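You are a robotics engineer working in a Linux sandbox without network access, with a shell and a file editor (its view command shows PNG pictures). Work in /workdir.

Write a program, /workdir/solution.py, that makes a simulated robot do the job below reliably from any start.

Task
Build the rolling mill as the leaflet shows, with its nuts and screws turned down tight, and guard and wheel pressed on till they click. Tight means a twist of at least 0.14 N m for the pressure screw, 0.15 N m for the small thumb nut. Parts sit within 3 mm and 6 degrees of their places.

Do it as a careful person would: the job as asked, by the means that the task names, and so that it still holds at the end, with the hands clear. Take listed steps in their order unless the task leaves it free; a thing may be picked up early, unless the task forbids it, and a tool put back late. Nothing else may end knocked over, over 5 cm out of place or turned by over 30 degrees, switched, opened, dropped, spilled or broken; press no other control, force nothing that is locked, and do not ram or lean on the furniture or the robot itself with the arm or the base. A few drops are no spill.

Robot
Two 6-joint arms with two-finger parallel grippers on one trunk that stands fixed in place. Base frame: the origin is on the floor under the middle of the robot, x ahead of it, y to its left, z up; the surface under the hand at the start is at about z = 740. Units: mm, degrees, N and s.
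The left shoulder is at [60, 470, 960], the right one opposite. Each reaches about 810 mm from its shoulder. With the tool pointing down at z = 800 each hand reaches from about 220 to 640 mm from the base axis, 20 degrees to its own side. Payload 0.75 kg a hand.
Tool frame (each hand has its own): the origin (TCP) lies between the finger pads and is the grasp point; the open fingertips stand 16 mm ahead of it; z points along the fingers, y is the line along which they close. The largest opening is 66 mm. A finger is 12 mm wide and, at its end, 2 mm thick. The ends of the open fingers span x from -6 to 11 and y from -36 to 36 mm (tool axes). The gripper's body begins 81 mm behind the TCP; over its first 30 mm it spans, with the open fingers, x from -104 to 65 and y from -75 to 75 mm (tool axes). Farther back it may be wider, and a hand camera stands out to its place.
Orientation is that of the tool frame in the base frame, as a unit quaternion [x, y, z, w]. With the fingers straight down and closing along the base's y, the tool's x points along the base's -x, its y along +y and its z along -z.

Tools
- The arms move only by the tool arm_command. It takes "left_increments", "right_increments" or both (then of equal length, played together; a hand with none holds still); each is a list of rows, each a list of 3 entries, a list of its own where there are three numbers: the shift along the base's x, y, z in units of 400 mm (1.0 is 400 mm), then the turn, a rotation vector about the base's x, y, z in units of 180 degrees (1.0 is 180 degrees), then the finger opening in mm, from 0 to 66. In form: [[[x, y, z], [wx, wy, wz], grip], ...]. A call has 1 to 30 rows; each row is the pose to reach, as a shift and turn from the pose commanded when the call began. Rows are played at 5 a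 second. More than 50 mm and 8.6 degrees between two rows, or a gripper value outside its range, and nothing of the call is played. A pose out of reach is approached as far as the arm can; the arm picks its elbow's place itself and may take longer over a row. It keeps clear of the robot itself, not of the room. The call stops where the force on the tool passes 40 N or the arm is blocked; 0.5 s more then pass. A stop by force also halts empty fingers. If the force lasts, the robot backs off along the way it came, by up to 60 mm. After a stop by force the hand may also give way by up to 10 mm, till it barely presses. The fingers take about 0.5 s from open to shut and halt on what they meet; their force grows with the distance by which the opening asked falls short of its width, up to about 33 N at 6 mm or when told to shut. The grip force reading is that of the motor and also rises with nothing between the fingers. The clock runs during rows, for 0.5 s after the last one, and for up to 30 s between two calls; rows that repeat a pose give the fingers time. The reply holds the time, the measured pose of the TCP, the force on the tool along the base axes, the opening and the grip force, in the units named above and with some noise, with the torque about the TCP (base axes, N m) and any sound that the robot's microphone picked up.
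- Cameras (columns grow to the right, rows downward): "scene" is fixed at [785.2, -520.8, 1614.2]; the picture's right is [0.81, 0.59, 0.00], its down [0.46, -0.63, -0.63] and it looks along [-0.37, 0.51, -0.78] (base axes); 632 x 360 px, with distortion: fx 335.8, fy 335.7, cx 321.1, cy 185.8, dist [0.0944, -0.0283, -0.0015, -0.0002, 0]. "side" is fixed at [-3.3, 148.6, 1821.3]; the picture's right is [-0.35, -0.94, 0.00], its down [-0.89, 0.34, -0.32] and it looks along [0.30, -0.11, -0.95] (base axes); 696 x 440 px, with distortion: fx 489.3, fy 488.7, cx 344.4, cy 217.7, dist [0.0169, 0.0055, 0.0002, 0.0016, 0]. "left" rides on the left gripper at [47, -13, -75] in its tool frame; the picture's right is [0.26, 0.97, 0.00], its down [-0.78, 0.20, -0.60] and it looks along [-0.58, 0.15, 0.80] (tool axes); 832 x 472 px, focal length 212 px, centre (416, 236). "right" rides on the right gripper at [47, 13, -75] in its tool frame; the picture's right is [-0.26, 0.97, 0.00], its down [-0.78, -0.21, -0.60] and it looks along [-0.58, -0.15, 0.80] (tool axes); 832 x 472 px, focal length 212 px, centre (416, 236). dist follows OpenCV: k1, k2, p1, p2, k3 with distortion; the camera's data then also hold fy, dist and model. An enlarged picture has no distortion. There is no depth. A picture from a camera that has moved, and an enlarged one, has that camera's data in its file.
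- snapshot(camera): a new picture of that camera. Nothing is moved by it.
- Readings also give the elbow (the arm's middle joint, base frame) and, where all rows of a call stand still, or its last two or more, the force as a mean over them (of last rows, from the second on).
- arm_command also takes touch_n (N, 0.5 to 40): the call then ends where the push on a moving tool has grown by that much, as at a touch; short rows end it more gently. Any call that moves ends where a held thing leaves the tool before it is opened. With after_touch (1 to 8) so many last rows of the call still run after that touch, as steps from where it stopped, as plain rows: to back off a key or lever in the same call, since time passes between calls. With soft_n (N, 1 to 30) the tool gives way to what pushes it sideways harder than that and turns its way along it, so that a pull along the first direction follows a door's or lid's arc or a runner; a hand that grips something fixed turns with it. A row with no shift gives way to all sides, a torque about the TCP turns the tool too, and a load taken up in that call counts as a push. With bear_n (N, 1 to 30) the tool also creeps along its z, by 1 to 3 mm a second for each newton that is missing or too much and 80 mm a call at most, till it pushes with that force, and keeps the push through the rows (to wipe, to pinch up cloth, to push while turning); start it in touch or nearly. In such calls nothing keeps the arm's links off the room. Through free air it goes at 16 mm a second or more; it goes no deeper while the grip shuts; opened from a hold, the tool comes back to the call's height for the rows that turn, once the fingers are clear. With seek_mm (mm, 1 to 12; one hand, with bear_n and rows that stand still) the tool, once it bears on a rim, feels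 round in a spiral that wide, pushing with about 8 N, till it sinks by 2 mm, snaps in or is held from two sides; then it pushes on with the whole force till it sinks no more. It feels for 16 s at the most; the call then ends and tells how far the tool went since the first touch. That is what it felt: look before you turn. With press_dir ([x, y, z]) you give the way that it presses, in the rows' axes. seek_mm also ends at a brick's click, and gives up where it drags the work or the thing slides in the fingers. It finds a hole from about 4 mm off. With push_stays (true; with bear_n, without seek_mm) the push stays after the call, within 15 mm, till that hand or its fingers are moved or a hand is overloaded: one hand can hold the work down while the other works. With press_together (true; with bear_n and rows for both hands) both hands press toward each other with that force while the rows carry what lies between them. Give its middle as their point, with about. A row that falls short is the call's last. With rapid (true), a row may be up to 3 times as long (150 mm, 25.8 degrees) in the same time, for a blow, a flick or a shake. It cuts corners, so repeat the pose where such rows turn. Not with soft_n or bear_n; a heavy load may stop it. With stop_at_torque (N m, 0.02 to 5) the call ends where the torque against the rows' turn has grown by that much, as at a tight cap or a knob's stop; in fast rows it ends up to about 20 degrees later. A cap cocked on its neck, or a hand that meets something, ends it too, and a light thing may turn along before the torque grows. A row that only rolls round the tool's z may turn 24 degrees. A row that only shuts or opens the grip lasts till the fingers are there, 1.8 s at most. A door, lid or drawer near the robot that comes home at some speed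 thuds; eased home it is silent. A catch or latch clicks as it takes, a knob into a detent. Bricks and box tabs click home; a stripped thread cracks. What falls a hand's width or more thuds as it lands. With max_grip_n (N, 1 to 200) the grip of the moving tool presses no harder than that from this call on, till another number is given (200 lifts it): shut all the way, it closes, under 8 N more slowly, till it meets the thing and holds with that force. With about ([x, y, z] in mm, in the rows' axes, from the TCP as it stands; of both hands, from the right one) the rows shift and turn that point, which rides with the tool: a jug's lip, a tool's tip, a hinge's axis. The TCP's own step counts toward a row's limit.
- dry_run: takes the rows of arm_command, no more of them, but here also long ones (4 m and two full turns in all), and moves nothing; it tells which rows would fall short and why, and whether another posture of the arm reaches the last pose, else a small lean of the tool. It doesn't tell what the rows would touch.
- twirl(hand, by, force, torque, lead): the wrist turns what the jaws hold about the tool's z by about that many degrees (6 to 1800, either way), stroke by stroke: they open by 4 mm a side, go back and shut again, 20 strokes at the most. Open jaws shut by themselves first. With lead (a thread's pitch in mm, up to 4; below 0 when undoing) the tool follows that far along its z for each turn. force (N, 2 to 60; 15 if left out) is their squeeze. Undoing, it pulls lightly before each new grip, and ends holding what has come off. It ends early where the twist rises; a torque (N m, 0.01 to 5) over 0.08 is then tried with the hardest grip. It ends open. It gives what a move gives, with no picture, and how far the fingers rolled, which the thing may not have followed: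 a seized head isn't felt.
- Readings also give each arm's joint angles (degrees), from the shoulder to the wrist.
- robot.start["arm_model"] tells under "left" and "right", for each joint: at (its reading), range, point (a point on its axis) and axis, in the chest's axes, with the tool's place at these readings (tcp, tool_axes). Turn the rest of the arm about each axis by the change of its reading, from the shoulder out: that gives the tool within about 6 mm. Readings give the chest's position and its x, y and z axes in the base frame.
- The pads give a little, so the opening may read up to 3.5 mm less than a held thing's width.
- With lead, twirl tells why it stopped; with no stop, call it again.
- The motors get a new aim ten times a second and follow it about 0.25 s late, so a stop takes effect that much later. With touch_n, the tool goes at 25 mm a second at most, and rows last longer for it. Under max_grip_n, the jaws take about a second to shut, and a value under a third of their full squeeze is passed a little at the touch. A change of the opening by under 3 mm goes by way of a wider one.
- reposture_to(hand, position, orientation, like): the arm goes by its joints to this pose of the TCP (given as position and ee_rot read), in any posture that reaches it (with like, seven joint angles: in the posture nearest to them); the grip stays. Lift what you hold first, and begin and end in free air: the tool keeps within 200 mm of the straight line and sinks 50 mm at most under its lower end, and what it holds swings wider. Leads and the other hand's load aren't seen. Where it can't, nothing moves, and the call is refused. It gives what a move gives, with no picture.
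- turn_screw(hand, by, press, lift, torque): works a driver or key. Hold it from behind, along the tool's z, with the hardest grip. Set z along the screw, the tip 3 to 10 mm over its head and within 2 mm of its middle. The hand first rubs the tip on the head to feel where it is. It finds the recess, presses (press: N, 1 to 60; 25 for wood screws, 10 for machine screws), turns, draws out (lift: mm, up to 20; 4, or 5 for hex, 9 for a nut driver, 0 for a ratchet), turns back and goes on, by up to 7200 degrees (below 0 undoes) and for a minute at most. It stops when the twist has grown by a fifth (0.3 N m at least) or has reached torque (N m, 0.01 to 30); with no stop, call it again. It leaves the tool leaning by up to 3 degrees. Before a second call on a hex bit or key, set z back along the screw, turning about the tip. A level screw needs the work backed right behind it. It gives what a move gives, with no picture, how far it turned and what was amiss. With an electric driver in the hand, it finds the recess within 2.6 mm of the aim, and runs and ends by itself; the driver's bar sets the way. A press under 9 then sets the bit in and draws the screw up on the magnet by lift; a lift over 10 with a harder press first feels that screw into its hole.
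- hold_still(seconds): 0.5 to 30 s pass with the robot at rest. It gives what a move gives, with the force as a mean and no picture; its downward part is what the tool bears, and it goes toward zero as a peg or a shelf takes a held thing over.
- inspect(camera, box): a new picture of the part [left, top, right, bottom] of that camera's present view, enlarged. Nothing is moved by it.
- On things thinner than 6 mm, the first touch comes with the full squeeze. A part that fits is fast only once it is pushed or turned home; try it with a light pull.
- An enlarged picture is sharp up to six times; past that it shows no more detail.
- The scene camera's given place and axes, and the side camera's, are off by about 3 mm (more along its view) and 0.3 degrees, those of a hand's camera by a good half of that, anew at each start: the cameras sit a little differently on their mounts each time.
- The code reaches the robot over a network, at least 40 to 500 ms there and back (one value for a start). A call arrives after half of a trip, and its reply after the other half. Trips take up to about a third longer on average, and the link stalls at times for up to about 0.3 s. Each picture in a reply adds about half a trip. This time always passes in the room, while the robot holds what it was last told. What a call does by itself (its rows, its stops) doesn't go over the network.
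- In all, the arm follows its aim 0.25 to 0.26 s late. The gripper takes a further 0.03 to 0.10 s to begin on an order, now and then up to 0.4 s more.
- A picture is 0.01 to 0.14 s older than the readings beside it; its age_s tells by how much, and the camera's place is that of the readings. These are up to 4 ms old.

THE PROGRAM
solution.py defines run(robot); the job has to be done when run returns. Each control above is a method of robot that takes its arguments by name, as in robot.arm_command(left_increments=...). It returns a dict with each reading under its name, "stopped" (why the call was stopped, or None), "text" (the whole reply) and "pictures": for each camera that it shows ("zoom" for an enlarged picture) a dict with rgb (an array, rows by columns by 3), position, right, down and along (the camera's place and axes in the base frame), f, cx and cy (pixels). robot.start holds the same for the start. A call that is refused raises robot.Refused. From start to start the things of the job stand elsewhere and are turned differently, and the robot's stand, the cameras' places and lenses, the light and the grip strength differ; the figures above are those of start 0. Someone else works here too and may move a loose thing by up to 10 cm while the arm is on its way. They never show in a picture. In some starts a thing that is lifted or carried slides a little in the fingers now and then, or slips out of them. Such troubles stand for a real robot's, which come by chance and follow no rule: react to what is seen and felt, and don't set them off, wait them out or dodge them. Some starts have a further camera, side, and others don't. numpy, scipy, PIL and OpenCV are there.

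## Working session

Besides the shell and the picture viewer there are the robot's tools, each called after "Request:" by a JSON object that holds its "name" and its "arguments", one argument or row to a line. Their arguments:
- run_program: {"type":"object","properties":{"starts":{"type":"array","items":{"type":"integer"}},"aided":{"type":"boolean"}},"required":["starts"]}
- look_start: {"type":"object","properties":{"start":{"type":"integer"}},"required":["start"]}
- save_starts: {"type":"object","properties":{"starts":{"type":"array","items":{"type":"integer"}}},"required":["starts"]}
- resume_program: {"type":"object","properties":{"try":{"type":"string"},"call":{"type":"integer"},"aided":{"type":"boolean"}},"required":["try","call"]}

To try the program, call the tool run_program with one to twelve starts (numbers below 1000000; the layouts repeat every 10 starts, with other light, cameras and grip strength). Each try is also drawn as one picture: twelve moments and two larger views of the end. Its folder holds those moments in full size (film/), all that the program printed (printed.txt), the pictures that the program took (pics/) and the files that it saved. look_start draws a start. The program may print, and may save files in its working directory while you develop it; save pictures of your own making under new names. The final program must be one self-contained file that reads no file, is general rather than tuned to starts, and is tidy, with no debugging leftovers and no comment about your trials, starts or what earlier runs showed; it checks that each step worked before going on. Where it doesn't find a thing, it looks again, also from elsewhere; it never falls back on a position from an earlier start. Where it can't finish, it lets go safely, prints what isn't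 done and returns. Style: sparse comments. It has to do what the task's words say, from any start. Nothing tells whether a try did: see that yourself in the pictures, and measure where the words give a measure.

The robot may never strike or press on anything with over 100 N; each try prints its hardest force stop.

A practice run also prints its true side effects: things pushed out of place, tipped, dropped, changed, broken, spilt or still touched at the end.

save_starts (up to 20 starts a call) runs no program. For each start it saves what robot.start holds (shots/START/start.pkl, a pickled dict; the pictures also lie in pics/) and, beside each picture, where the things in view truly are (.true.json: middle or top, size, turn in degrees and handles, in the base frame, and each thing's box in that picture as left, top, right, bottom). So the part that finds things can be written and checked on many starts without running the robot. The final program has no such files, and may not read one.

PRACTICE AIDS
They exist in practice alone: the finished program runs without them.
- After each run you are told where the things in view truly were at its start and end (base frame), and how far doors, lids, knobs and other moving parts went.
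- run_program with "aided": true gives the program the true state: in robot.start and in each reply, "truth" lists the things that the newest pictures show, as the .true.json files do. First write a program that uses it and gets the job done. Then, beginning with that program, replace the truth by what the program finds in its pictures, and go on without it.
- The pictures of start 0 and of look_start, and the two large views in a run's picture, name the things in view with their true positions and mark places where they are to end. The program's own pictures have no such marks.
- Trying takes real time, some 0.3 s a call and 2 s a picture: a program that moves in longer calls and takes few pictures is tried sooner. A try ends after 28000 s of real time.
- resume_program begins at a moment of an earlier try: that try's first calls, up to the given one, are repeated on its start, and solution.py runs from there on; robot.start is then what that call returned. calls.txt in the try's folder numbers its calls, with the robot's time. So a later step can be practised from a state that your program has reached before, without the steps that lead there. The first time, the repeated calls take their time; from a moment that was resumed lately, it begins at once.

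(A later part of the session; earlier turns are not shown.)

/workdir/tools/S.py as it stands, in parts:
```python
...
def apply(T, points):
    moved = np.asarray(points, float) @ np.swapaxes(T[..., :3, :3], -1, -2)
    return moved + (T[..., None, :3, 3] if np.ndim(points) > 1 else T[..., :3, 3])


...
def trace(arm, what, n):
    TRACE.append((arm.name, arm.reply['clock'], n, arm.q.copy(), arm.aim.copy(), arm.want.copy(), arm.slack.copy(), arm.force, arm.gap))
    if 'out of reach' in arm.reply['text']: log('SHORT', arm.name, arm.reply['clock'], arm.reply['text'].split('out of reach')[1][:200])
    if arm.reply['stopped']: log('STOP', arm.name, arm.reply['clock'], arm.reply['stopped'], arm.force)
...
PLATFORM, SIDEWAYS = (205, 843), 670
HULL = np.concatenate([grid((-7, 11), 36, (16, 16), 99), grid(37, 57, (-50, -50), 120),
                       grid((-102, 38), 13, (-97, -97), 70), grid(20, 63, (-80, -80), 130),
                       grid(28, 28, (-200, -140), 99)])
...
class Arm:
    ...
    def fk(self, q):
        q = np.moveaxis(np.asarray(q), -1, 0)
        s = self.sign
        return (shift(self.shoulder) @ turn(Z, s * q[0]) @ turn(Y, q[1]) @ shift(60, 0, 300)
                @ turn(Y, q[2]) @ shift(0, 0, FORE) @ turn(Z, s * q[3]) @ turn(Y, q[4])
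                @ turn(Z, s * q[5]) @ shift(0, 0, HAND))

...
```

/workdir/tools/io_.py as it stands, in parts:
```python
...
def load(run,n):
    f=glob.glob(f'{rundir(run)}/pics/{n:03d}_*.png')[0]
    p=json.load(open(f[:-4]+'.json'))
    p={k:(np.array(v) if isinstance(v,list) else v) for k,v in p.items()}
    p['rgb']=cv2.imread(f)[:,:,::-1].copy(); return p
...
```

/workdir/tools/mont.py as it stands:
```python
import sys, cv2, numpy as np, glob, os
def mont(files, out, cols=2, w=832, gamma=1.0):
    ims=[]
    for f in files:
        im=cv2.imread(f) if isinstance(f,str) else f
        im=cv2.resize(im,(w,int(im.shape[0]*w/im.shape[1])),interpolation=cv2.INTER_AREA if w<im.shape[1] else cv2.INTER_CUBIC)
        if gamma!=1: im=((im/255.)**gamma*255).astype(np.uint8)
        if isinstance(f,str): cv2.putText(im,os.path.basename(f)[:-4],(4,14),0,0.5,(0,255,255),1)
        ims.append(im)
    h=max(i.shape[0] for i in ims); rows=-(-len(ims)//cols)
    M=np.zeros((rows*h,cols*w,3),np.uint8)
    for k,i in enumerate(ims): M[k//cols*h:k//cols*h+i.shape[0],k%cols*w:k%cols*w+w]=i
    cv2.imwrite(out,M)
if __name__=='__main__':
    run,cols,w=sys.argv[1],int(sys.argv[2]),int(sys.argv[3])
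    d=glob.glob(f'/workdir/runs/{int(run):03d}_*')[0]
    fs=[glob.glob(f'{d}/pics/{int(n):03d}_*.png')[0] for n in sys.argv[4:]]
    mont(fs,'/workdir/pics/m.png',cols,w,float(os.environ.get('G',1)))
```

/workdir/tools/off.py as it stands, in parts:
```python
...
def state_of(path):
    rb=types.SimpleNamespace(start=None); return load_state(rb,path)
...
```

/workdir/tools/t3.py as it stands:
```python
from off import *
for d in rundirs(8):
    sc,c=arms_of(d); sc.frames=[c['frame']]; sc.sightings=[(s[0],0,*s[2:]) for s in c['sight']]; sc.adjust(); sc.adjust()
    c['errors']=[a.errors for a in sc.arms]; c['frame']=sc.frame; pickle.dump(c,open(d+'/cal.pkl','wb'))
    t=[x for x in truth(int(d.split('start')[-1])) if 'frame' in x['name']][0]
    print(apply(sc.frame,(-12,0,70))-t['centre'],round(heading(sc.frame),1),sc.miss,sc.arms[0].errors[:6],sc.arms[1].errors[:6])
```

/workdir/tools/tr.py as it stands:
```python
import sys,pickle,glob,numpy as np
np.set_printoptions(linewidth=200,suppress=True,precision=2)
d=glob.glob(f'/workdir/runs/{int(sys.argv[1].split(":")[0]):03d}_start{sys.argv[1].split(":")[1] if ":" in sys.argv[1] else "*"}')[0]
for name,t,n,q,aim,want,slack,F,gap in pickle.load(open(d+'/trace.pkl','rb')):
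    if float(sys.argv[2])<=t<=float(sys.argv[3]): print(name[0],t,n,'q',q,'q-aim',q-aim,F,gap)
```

```bash
cd /workdir && cat src/10_shape.py && sed -n 1,75p src/12_models.py; sed -n '/^PAD/,$p' src/12_models.py | head -70
```

```text
# ---------------------------------------------------------------- shapes

def span(size):
    return sorted(size) if np.ndim(size) else (-size, size)


def circle(centre, axis, radius, count=24, arc=(0, 360)):
    angles = np.radians(np.linspace(*arc, count + 1))[:, None]
    u = np.roll(axis, 1)
    return np.asarray(centre) + radius * (np.cos(angles) * u + np.sin(angles) * np.cross(axis, u))


class Shape:
    """Convex solids, and the edges of them that a picture can show."""

    def __init__(self):
        self.solids, self.creases, self.lines, self.rods = [], [], [], []

    def block(self, x, y, z, inset=0.0, edges=True):
        (x0, x1), (y0, y1), (z0, z1) = span(x), span(y), span(z)
        low, high = (np.array([(x0 + i, y0 + i, h), (x1 - i, y0 + i, h),
                               (x1 - i, y1 - i, h), (x0 + i, y1 - i, h)])
                     for i, h in ((0, z0), (inset, z1)))
        self.solids.append(np.r_[low, high])
        if edges:
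            for k in range(4):
                self.creases += [(low[k - 1], low[k]), (high[k - 1], high[k]), (low[k], high[k])]

    def line(self, points):
        self.lines += zip(points[:-1], points[1:])

    def ring(self, centre, axis, radius, **options):
        self.line(circle(centre, axis, radius, **options))

    def rod(self, axis, ends, radius, at=(0, 0, 0), rims=(True, True)):
        a, b = (np.asarray(at) + axis * end for end in ends)
        self.solids.append(np.r_[circle(a, axis, radius, 16)[1:], circle(b, axis, radius, 16)[1:]])
        self.rods.append((a, b, radius))
        for centre in itertools.compress((a, b), rims):
            self.ring(centre, axis, radius)

    def finish(self, spacing=1.0):
        self.spacing = spacing
        self.corners = np.concatenate(self.solids)
        self.centre = (self.corners.min(0) + self.corners.max(0)) / 2
        self.radius = norm(self.corners - self.centre, axis=1).max()
        faces = [np.unique(ConvexHull(s).equations.round(5), axis=0) for s in self.solids]
        self.faces = np.concatenate(faces).astype('f4')
        self.starts = np.cumsum([0] + [len(f) for f in faces[:-1]])
        points, along = self.sample(self.creases)
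        across = unit(np.cross(along, (0.31, 0.53, 0.79)))
        round_it = np.arange(12)[:, None, None] * np.pi / 6
        probes = points + 0.2 * (np.cos(round_it) * across + np.sin(round_it) * np.cross(along, across))
        real = (self.distance(probes) < 0).sum(0) % 6 != 0
        more_points, more_along = self.sample(self.lines)
        self.points, self.along = np.r_[points[real], more_points], np.r_[along[real], more_along]
        return self

    def sample(self, segments):
        a, b = np.reshape(segments, (-1, 2, 3)).transpose(1, 0, 2)
        counts = np.maximum(1, np.round(norm(b - a, axis=1) / self.spacing)).astype(int)
        which = np.repeat(np.arange(len(a)), counts)
        share = (np.arange(len(which)) - (np.cumsum(counts) - counts)[which] + 0.5) / counts[which]
        return a[which] + (b - a)[which] * share[:, None], unit(b - a)[which]

    def heights(self, points):
        return np.asarray(points, 'f4') @ self.faces[:, :3].T + self.faces[:, 3]

    def distance(self, points):
        return np.maximum.reduceat(self.heights(points), self.starts, -1).min(-1)

    def hides(self, points, eye):
        start, end = self.heights(eye) + 0.1, self.heights(points) + 0.1
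        with np.errstate(all='ignore'):
            cross = start / (start - end)
        enter = np.where(start > 0, np.where(end > 0, 2, cross), 0)
        leave = np.where((start <= 0) & (end > 0), cross, 1)
        return (np.maximum.reduceat(enter, self.starts, 1)
                < np.minimum.reduceat(leave, self.starts, 1)).any(1)

    def outline(self, eye):
        """The edge points seen from eye, and the directions of their edges."""
        flanks = []
        for a, b, radius in self.rods:
            axis = unit(b - a)
            out = eye - a - axis * ((eye - a) @ axis)
            near = radius / max(norm(out), radius)
            middle = radius * near * unit(out)
            side = radius * np.sqrt(1 - near ** 2) * np.cross(axis, unit(out))
            flanks += [(a + middle + s * side, b + middle + s * side) for s in SIGNS]
        points, along = self.sample(flanks)
        points, along = np.r_[self.points, points], np.r_[self.along, along]
        seen = ~self.hides(points, eye)
        return points[seen], along[seen]


def frame_shape():
    """x runs along the rollers toward the wheel; the origin is on the table between the cheeks."""
    s = Shape()
    s.block((-85.3, 61.3), 73.3, (0, 16), edges=False)
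    for side, z in itertools.product(SIGNS, (4.7, 13.3)):
        s.rod(X, (-85.3, 61.3), 2.7, (0, side * 72.8, z), rims=())
        s.rod(Y, (-73.3, 73.3), 2.7, (side * 72.8 - 12, 0, z), rims=())
    for a in SIGNS:
        cheek = (a * 37.6, a * 53.4)
        s.block(cheek, 16, (16, 44))
        for b in SIGNS:
            s.block(cheek, (b * 16, b * 46), (16, 112.1))
            s.block(cheek, (b * 16, b * 46), (112.1, 114), inset=1.85)
            s.rod(Z, (114, 140), 3, (a * 45.5, b * 34, 0), rims=())
            s.block(13.8, (a * 58 + b * 7.5, a * 58 + b * 13.8), (16, 36))
            s.block((b * 7.5, b * 13.8), (a * 50.5, a * 65.5), (16, 36))
    s.block((-77.4, -63.5), 19.1, (16, 26))
    return s.finish(2.0)


def bearing_shape(height, grooves):
    s = Shape()
    for a in SIGNS:
        s.block(12.5, (a * 7.4, a * 15.5), (0, height))
        s.block(12.5, (a * 5.5, a * 7.4), (2.5 * (0 in grooves), height - 2.5), edges=False)
        for b in SIGNS:
            s.block((b * 8.6, b * 12.5), (a * 15.5, a * 21), (0, height))
        for z in grooves:
            s.ring((a * 12.5, 0, z), X, 7.4, count=10, arc=(180, 360) if z else (0, 180))
        if 0 not in grooves:
            s.line(np.array([(a * 12.5, -7.4, 0), (a * 12.5, 7.4, 0)]))
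    s.block(12.5, 7.4, (7.3 * (0 in grooves), height - 7.3), edges=False)
    return s.finish(0.8)


def roller_shape(end, stub=False):
    s = Shape()
    s.rod(X, (-29.5, 29.5), 16)
    s.rod(X, (-31, 31), 14.5)
    s.rod(X, (-61.3, -31), 7, rims=(False, True))
    s.rod(X, (31, end), 7)
    s.rod(X, (-73.1, -61.3), 17.3)
    if stub:
        s.rod(X, (end, 88), 5)
    return s.finish(1.5)


def feed_shape():
    s = Shape()
    s.block(6.95, 6.95, (0, 55.3))
    s.block(21.9, 40, (55.3, 60))
    for a in SIGNS:
        s.block((a * 19.3, a * 21.9), 40, (60, 65.8))
    return s.finish(1.2)


def guard_shape():
    s = Shape()
    s.block((-10.2, -7.2), 21.6, (0, 98))
    s.block(10.2, 24.5, (98, 101))
    for a in SIGNS:
        s.block(10.2, (a * 21.6, a * 24.5), (0, 98))
    return s.finish(1.5)


def yoke_shape():
    s = Shape()
    s.block(10, 46, (0, 14))
    s.rod(Z, (14, 17.5), 9)
    s.ring((0, 0, 17.5), Z, 5.2)
    for y, z in itertools.product((-34, 34), (0, 14)):
        s.ring((0, y, z), Z, 3.6, count=16)
    s.ring((0, 0, 0), Z, 4.3, count=16)
    return s.finish(1.0)
PAD = np.array([4.0, 0, 0])
EYES = np.array([(x, y, -75) for x in (37, 57) for y in (13, -13)])
# Sections through the +y finger of shut jaws: z, from x, to x, from y, to y.
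FINGER = ((16, -3, 10.5, 0, 2.5), (0, -7, 12, 0, 8), (-40, -23, 21, 2, 27),
          (-55, -29, 28, 4, 29), (-78, -21, 21, 4, 29))
KNUCKLE = ((-45, -26, 25, 3, 28), (-50, -29, 28, 4, 29), (-58, -29, 28, 4, 29), (-63, -21, 22, 4, 29))


@functools.lru_cache
def finger_shape(gap):
    s = Shape()
    for side, sections in itertools.product(SIGNS, (FINGER[:3] + ((-78, -21, 21, 4, 29),), KNUCKLE)):
        s.solids.append(np.array([(x, side * (gap / 2 + y), z) for z, x0, x1, y0, y1 in sections
                                  for x in (x0 - 1, x1 + 1) for y in (y0 - 1, y1 + 1)]))
    return s.finish()


def grid(x, y, z, spacing):
    sides = [np.linspace(*span(s), int(np.ceil(np.ptp(span(s)) / spacing)) + 1) for s in (x, y, z)]
    return np.stack(np.meshgrid(*sides), -1).reshape(-1, 3)


def finger_points():
    """Points on the skin of the +y finger when the jaws are shut."""
    points = []
    for z in (15.5, 12, 8, 4, 0, -5, -10, -16, -22, -30, -38, -46, -55, -65):
        x0, x1, y0, y1 = (np.interp(-z, [-row[0] for row in FINGER], [row[k] for row in FINGER])
                          for k in range(1, 5))
        slab = grid((x0, x1), (y0, y1), (z, z), 4.5 if z > -12 else 7)
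        points.append(slab[np.isin(slab[:, 0], (x0, x1)) | np.isin(slab[:, 1], (y0, y1))])
    return np.concatenate(points)


FINGER_POINTS = finger_points()
BODY_POINTS = np.concatenate([
    grid(22, 77, (-72, -72), 11), grid((-104, -30), 25, (-81, -81), 11), grid((30, 62), 25, (-68, -68), 11),
    grid((-104, 65), 25, (-111, -111), 25), grid(35, 77, (-111, -111), 25), grid(45, 45, (-240, -150), 45)])


def finger_skin(gap):
    finger = FINGER_POINTS + (0, gap / 2, 0)
    return np.r_[finger, finger * (1, -1, 1)]


def hand_points(gap):
    return np.r_[finger_skin(gap), BODY_POINTS]


FRAME = frame_shape()
BOARDS = roller_board_shape(), wheel_board_shape()
```

```bash
cd /workdir && sed -n 1677p runs/040_start50/log.txt | cut -c1-400; python3 tools/tr.py 40:50 2540 2560; grep -h "^SHORT" runs/03[6-9]*/log.txt | cut -c1-260 | head; ls mains; grep -n "dry_run" -r mains | head -3; grep -h -B1 -A12 "engage wheel" runs/040_start41/log.txt runs/040_start53/log.txt | grep -v "creep\|\[o" | cut -c1-160
```

```text
SHORT left 2550.70 , approached as far as the arm can: row 8 (row 8: the arm would meet the robot's body; short by 13.0 mm and 0.0 degrees) right_position: [236.7, -494.0, 987.5] right_ee_rot: [0.006, 0.999, 0.025, -0.0
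r 2540.5 1 q [52.08 29.83 99.53 61.27 29.1  97.47] q-aim [ 0.09  2.35  0.1   0.31 -0.08 -0.33] [ 9.  10.8 -6. ] 65.8
r 2545.2 20 q [-10.42 -31.69 133.02   2.51  81.09 -10.06] q-aim [ 0.09  0.67  0.06  0.26 -0.39  0.29] [ 8.9 -0.8  2.3] 65.8
l 2548.5 12 q [ 64.95   7.29 116.3  -46.7   60.81  95.19] q-aim [-0.22 -0.3   0.92  0.75  0.56 -0.59] [-5.7  9.8  0. ] 16.9
l 2550.7 11 q [ 79.29  26.05 115.8  -65.44  49.85 130.61] q-aim [-0.19 -2.29  0.25  2.04  0.82 -2.56] [ 0.4 -2.1  4.7] 16.9
l 2552.9 8 q [ 79.4   20.57 114.7  -60.57  53.05 122.88] q-aim [-0.07  0.43  0.3   1.85  0.88 -2.51] [ 0.8  1.8 -9. ] 16.9
l 2555.6 9 q [ 79.35  26.38 115.46 -65.6   50.1  130.59] q-aim [-0.12 -1.96 -0.1   1.88  1.07 -2.58] [ 0.3 -2.5  4.4] 16.9
l 2557.8 8 q [ 79.42  20.64 114.82 -60.76  52.88 123.19] q-aim [-0.05  0.5   0.43  1.67  0.71 -2.2 ] [ 0.4  2.3 -8.3] 16.9
m1.py
m2.py
m3.py
m4.py
m5.py
m6.py
m7.py
r.py
sv.py
t1.py
t2.py
t3.py
mains/t1.py:12:            return robot.dry_run(**{arm.name+'_increments':[[(s[3:]/400).tolist(),(s[:3]/180).tolist(),44.]]})['text']
mains/t2.py:15:            return robot.dry_run(**{arm.name+'_increments':rows})['text']
 engage wheel (0, 0) depth 6 early 0.00
 within wheel in 8.38 short 6.62 < 11.40 aside 1.66 [-0.55 -6.68 -1.31] [-8.3 -6. 1.5] False
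 righted wheel 62.59 60.00
 held wheel 0.79 0.65 [ 0.2 -0.12 -0.16 -0.26 -0.2 0.29] 11.80
 within wheel in 8.19 short 6.81 < 11.40 aside 1.98 [-0.61 -6.86 -1.7 ] [-8.3 -6. 1.5] False
SOUND 2229.00 heard: snap
 press [-0.3 0.12 0.47 0.55 -3.19 -0.12] [-22. -18. 3.1] 11.80
--
 engage wheel (0, 0) depth 6 early 0.00
 within wheel in 11.01 short 3.99 < 11.40 aside 0.81 [-0.34 3.99 0.71] [ 0. -3.9 -9.1] False
 righted wheel 17.91 60.00
 held wheel 0.82 0.56 [-0.43 -0.17 0.1 1.45 0.25 0.87] 11.80
 within wheel in 10.78 short 4.22 < 11.40 aside 0.97 [-0.65 4.17 -0.95] [ 0. -3.9 -9.1] False
```

View /workdir/runs/040_start50/film.png

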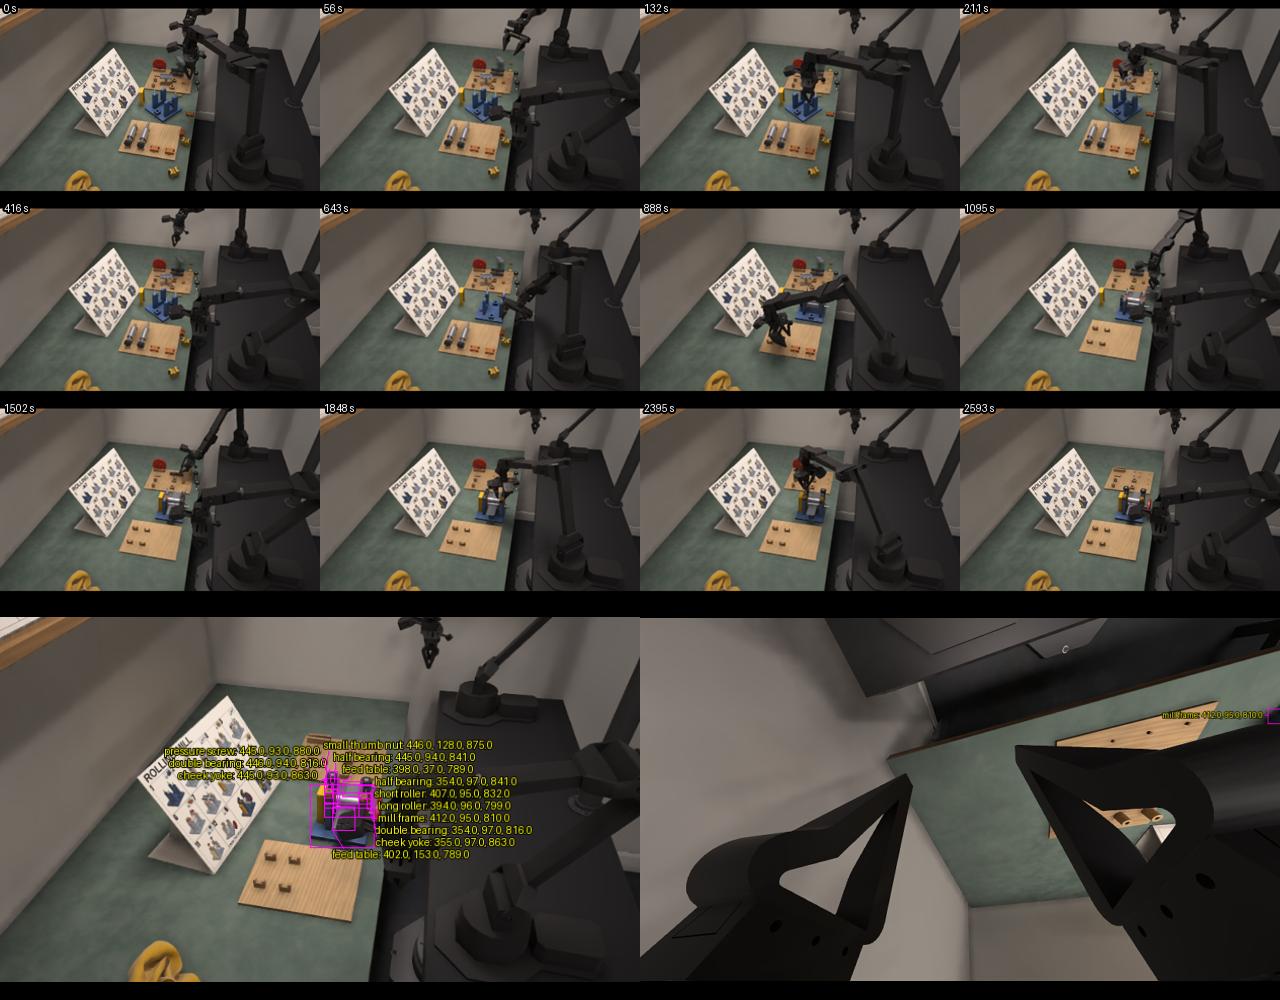

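```bash
cd /workdir && cat mains/t3.py | head -40; cat > tools/t17.py <<'E'
from off import *
f=state_of('/workdir/runs/040_start50/end.pkl'); sc=f.scene; a=sc.arms[0]
tr=[t for t in pickle.load(open('/workdir/runs/040_start50/trace.pkl','rb')) if t[0]=='left' and abs(t[1]-2550.7)<.05][0]
for q in (tr[3],tr[4],tr[5]):
    T=a.fk(q); h=apply(T,HULL); d=np.maximum(h[:,0]-PLATFORM[0],h[:,2]-PLATFORM[1]); k=np.argsort(d)[:3]
    print(T[:3,3],T[:3,2],T[:3,0],d[k],HULL[k].tolist(),h[k].round().tolist())
print(a.errors)
E
cd tools; python3 t17.py
```

```text
def run(robot):
    f=load_state(Counting(robot),'/workdir/runs/020_start26/surveyed.pkl'); sc=f.scene
    def go():
        arm=sc.arms[0]
        grasp=shift(44,31,64)@turn(Y,50)@DOWN@turn(Z,180)
        for lift,way in ((0,(-1,0,0)),(14,(-1,0,0)),(0,(1,0,0))):
            log(arm.strain(sc.frame@grasp),arm.joints(sc.frame@grasp),(sc.frame@grasp)[:3,:3])
            sc.travel(arm,f.standoff(arm,sc.frame@grasp,sc.terrain()),opening=OPEN,rest=3)
            fit=sc.sight_frame(arm,grasp[:3,3]+grid(40,40,40,99),reach=12)
            T=fit.pose@grasp; arm.grip=42
            arm.line(T@shift(0,0,-32),10,rest=2); arm.creep(T,T[:3,2],stride=11); arm.jaws(0)
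            log('LIFT',lift,way,arm.gap,arm.reply[arm.name+'_gripper_force']); F=fit.pose
            for d in range(5,56,5):
                ok=arm.line(shift(d*np.array(way)+lift*Z)@T,7,rest=2)
                v=arm.snapshot(); F=Fit(FRAME,F,[v],6).pose
                log(d,'lag',step_between(T,arm.pose),'F',arm.force,'frame',step_between(fit.pose,F),'slip',(inv(F)@v.tool)[:3,3]-grasp[:3,3],arm.gap)
                if not ok: break
            arm.line(arm.pose,6,rest=1); f.let_go(arm,44); sc.frames.append(levelled(F))
    guarded(go)
[271.1 102.2 826.6] [ 0.71 -0.02 -0.7 ] [-0.7  -0.03 -0.71] [ 3.89  5.19 23.45] [[37.0, 57.0, -50.0], [37.0, -57.0, -50.0], [20.0, 63.0, -80.0]] [[209.0, 159.0, 833.0], [210.0, 45.0, 837.0], [199.0, 166.0, 866.0]]
[270.7   99.72 813.19] [ 0.71 -0.02 -0.7 ] [-0.7  -0.03 -0.71] [3.92 4.27 9.7 ] [[37.0, 57.0, -50.0], [37.0, -57.0, -50.0], [20.0, 63.0, -80.0]] [[209.0, 157.0, 820.0], [209.0, 43.0, 824.0], [199.0, 164.0, 853.0]]
[271.71 101.24 811.43] [ 0.71 -0.01 -0.7 ] [-0.7  -0.02 -0.71] [4.7  5.5  8.39] [[37.0, 57.0, -50.0], [37.0, -57.0, -50.0], [20.0, 63.0, -80.0]] [[210.0, 158.0, 818.0], [211.0, 44.0, 822.0], [200.0, 165.0, 851.0]]
[-0.53  0.1  -0.08  0.13 -0.8  -2.8   0.   -0.05  0.02  0.66  0.02 -0.17]
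```

```bash
cd /workdir && G='creep\|righted\|home' W=140 tools/P 40 49 479 530; awk '$2>772 && $2<860 && /snapshot/' runs/040_start49/calls.txt | head; ls runs/040_start49/pics | sed -n '280,330p' | grep png | tr '\n' ' '; cat tools/ov.py
```

```text
lost long roller [408.63 111.9 921.34]
 settle [-1.03 -2.06 -0.23 3.26 -1.33 17.27] [-1.03 -1.74 0.04 2.76 -0.84 17.17] 775.90
 spot red [789.31 153.77 750.] None
 spot grey [331.22 304.73 750.] None
 spot grey [753.29 237.53 750.] None
 spot grey [515.84 44.83 750.] None
 spot dark [331.23 313.29 750.] None
 spot dark [515.84 44.83 750.] None
 spot grey [387.06 -76.19 750.] None
 spot grey [729.12 139.08 750.] None
 spot grey [546.2 128.35 750.] None
 spot dark [377.96 -74.51 750.] None
 spot dark [550.42 130.06 750.] None
 settle [-1.09 -1.91 -0.78 2.61 2.91 15.45] [0.06 -0.51 -0.18 1.39 3.28 1.93] 809.20
 spot grey [787.11 15.77 750.] None
 spot grey [381.21 -75.17 750.] None
 spot grey [407.3 225.75 750.] None
 spot grey [334.18 120.21 750.] None
 spot grey [828.64 -120.24 750.] None
 spot grey [748.43 -124.2 750.] None
 spot grey [523.36 188.83 750.] None
 spot dark [812.77 -102.01 750.] None
 spot dark [334.18 120.21 750.] None
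 spot dark [828.64 -120.24 750.] None
 spot dark [748.43 -124.2 750.] None
 spot grey [379.48 212.89 750.] None
 spot grey [532.56 102.83 750.] None
462 779.9 s snapshot
470 789.2 s snapshot
477 797.3 s snapshot
482 809.5 s snapshot
496 825.3 s snapshot
501 837.1 s snapshot
507 847.8 s snapshot
510 857.0 s snapshot
145_zoom.png 154_zoom.png 158_zoom.png 159_left.png 160_zoom.png 161_zoom.png 175_zoom.png 185_zoom.png 189_left.png 190_zoom.png 201_right.png 202_zoom.png 224_right.png 227_right.png 228_zoom.png 238_left.png 239_zoom.png 262_left.png 266_left.png 267_zoom.png 277_right.png 278_zoom.png 298_right.png 300_right.png 301_zoom.png 310_left.png """ov.py RUN[:START] cols width n n n -> pics/m.png (overlays)"""
import sys,glob,cv2,numpy as np
r=sys.argv[1].split(':'); d=glob.glob(f'/workdir/runs/{int(r[0]):03d}_start{r[1] if r[1:] else "*"}')[0]; cols,w=int(sys.argv[2]),int(sys.argv[3])
ims=[]
for n in sys.argv[4:]:
    f=glob.glob(f'{d}/pics/{int(n[1:]):03d}_*.png')[0] if n[0]=='p' else sorted(glob.glob(f'{d}/film/*'))[int(n[1:])] if n[0]=='f' else f'{d}/o{int(n):03d}.jpg'
    im=cv2.imread(f); im=cv2.resize(im,(w,w*472//832),interpolation=cv2.INTER_AREA); cv2.putText(im,n,(4,16),0,.55,(0,255,255),1); ims.append(im)
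while len(ims)%cols: ims.append(0*ims[0])
cv2.imwrite('/workdir/pics/m.png',np.vstack([np.hstack(ims[i:i+cols]) for i in range(0,len(ims),cols)]))
```

```bash
cd /workdir && ls runs/040_start49/pics | grep "left.png\|right.png" | tr '\n' ' '; grep -c "snapshot\|inspect" <(head -461 runs/040_start49/calls.txt); n=$(grep -c "snapshot\|inspect" <(head -461 runs/040_start49/calls.txt)); python3 tools/ov.py 40:49 2 620 p159 p189 p201 p227
```

```text
000_left.png 000_right.png 005_left.png 031_right.png 048_right.png 064_right.png 068_right.png 077_right.png 086_left.png 1003_left.png 1007_right.png 1011_left.png 1018_right.png 1026_left.png 1034_right.png 103_left.png 1040_left.png 1043_right.png 1046_left.png 1051_right.png 1056_left.png 1063_right.png 1069_left.png 1077_right.png 107_left.png 1082_left.png 1085_right.png 1089_left.png 1094_right.png 1099_left.png 1102_right.png 119_left.png 126_left.png 159_left.png 189_left.png 201_right.png 224_right.png 227_right.png 238_left.png 262_left.png 266_left.png 277_right.png 298_right.png 300_right.png 310_left.png 331_left.png 337_left.png 351_left.png 368_left.png 374_left.png 397_left.png 423_left.png 444_left.png 457_left.png 465_left.png 500_left.png 515_left.png 523_left.png 530_left.png 535_right.png 550_right.png 555_left.png 561_right.png 564_left.png 573_right.png 584_left.png 588_right.png 592_left.png 600_right.png 607_left.png 615_right.png 623_left.png 626_right.png 630_left.png 635_right.png 641_left.png 647_right.png 657_left.png 667_right.png 672_left.png 675_right.png 679_left.png 686_right.png 691_left.png 695_right.png 701_left.png 707_right.png 710_left.png 719_right.png 729_left.png 733_right.png 737_left.png 744_right.png 751_left.png 759_right.png 766_left.png 769_right.png 772_left.png 777_right.png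 784_left.png 790_right.png 796_left.png 805_right.png 810_left.png 813_right.png 817_left.png 823_right.png 827_left.png 831_right.png 840_left.png 846_right.png 849_left.png 858_right.png 866_left.png 870_right.png 874_left.png 881_right.png 888_left.png 896_right.png 903_left.png 906_right.png 909_left.png 914_right.png 921_left.png 927_right.png 933_left.png 942_right.png 947_left.png 950_right.png 954_left.png 962_right.png 967_left.png 970_right.png 977_left.png 983_right.png 986_left.png 995_right.png 146
```

View /workdir/pics/m.png

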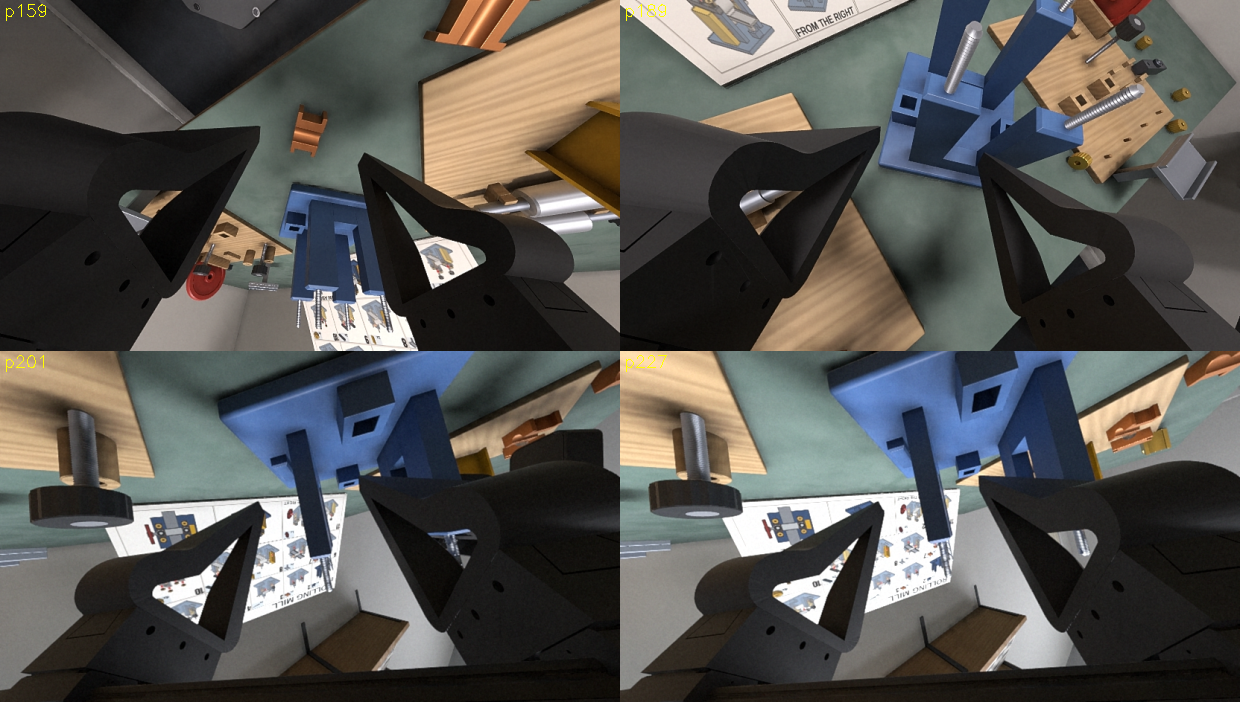

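```bash
cd /workdir && python3 tools/ov.py 40:49 2 620 p457 p465 p500 p515 p523 p530
```

```text
(no output)
```

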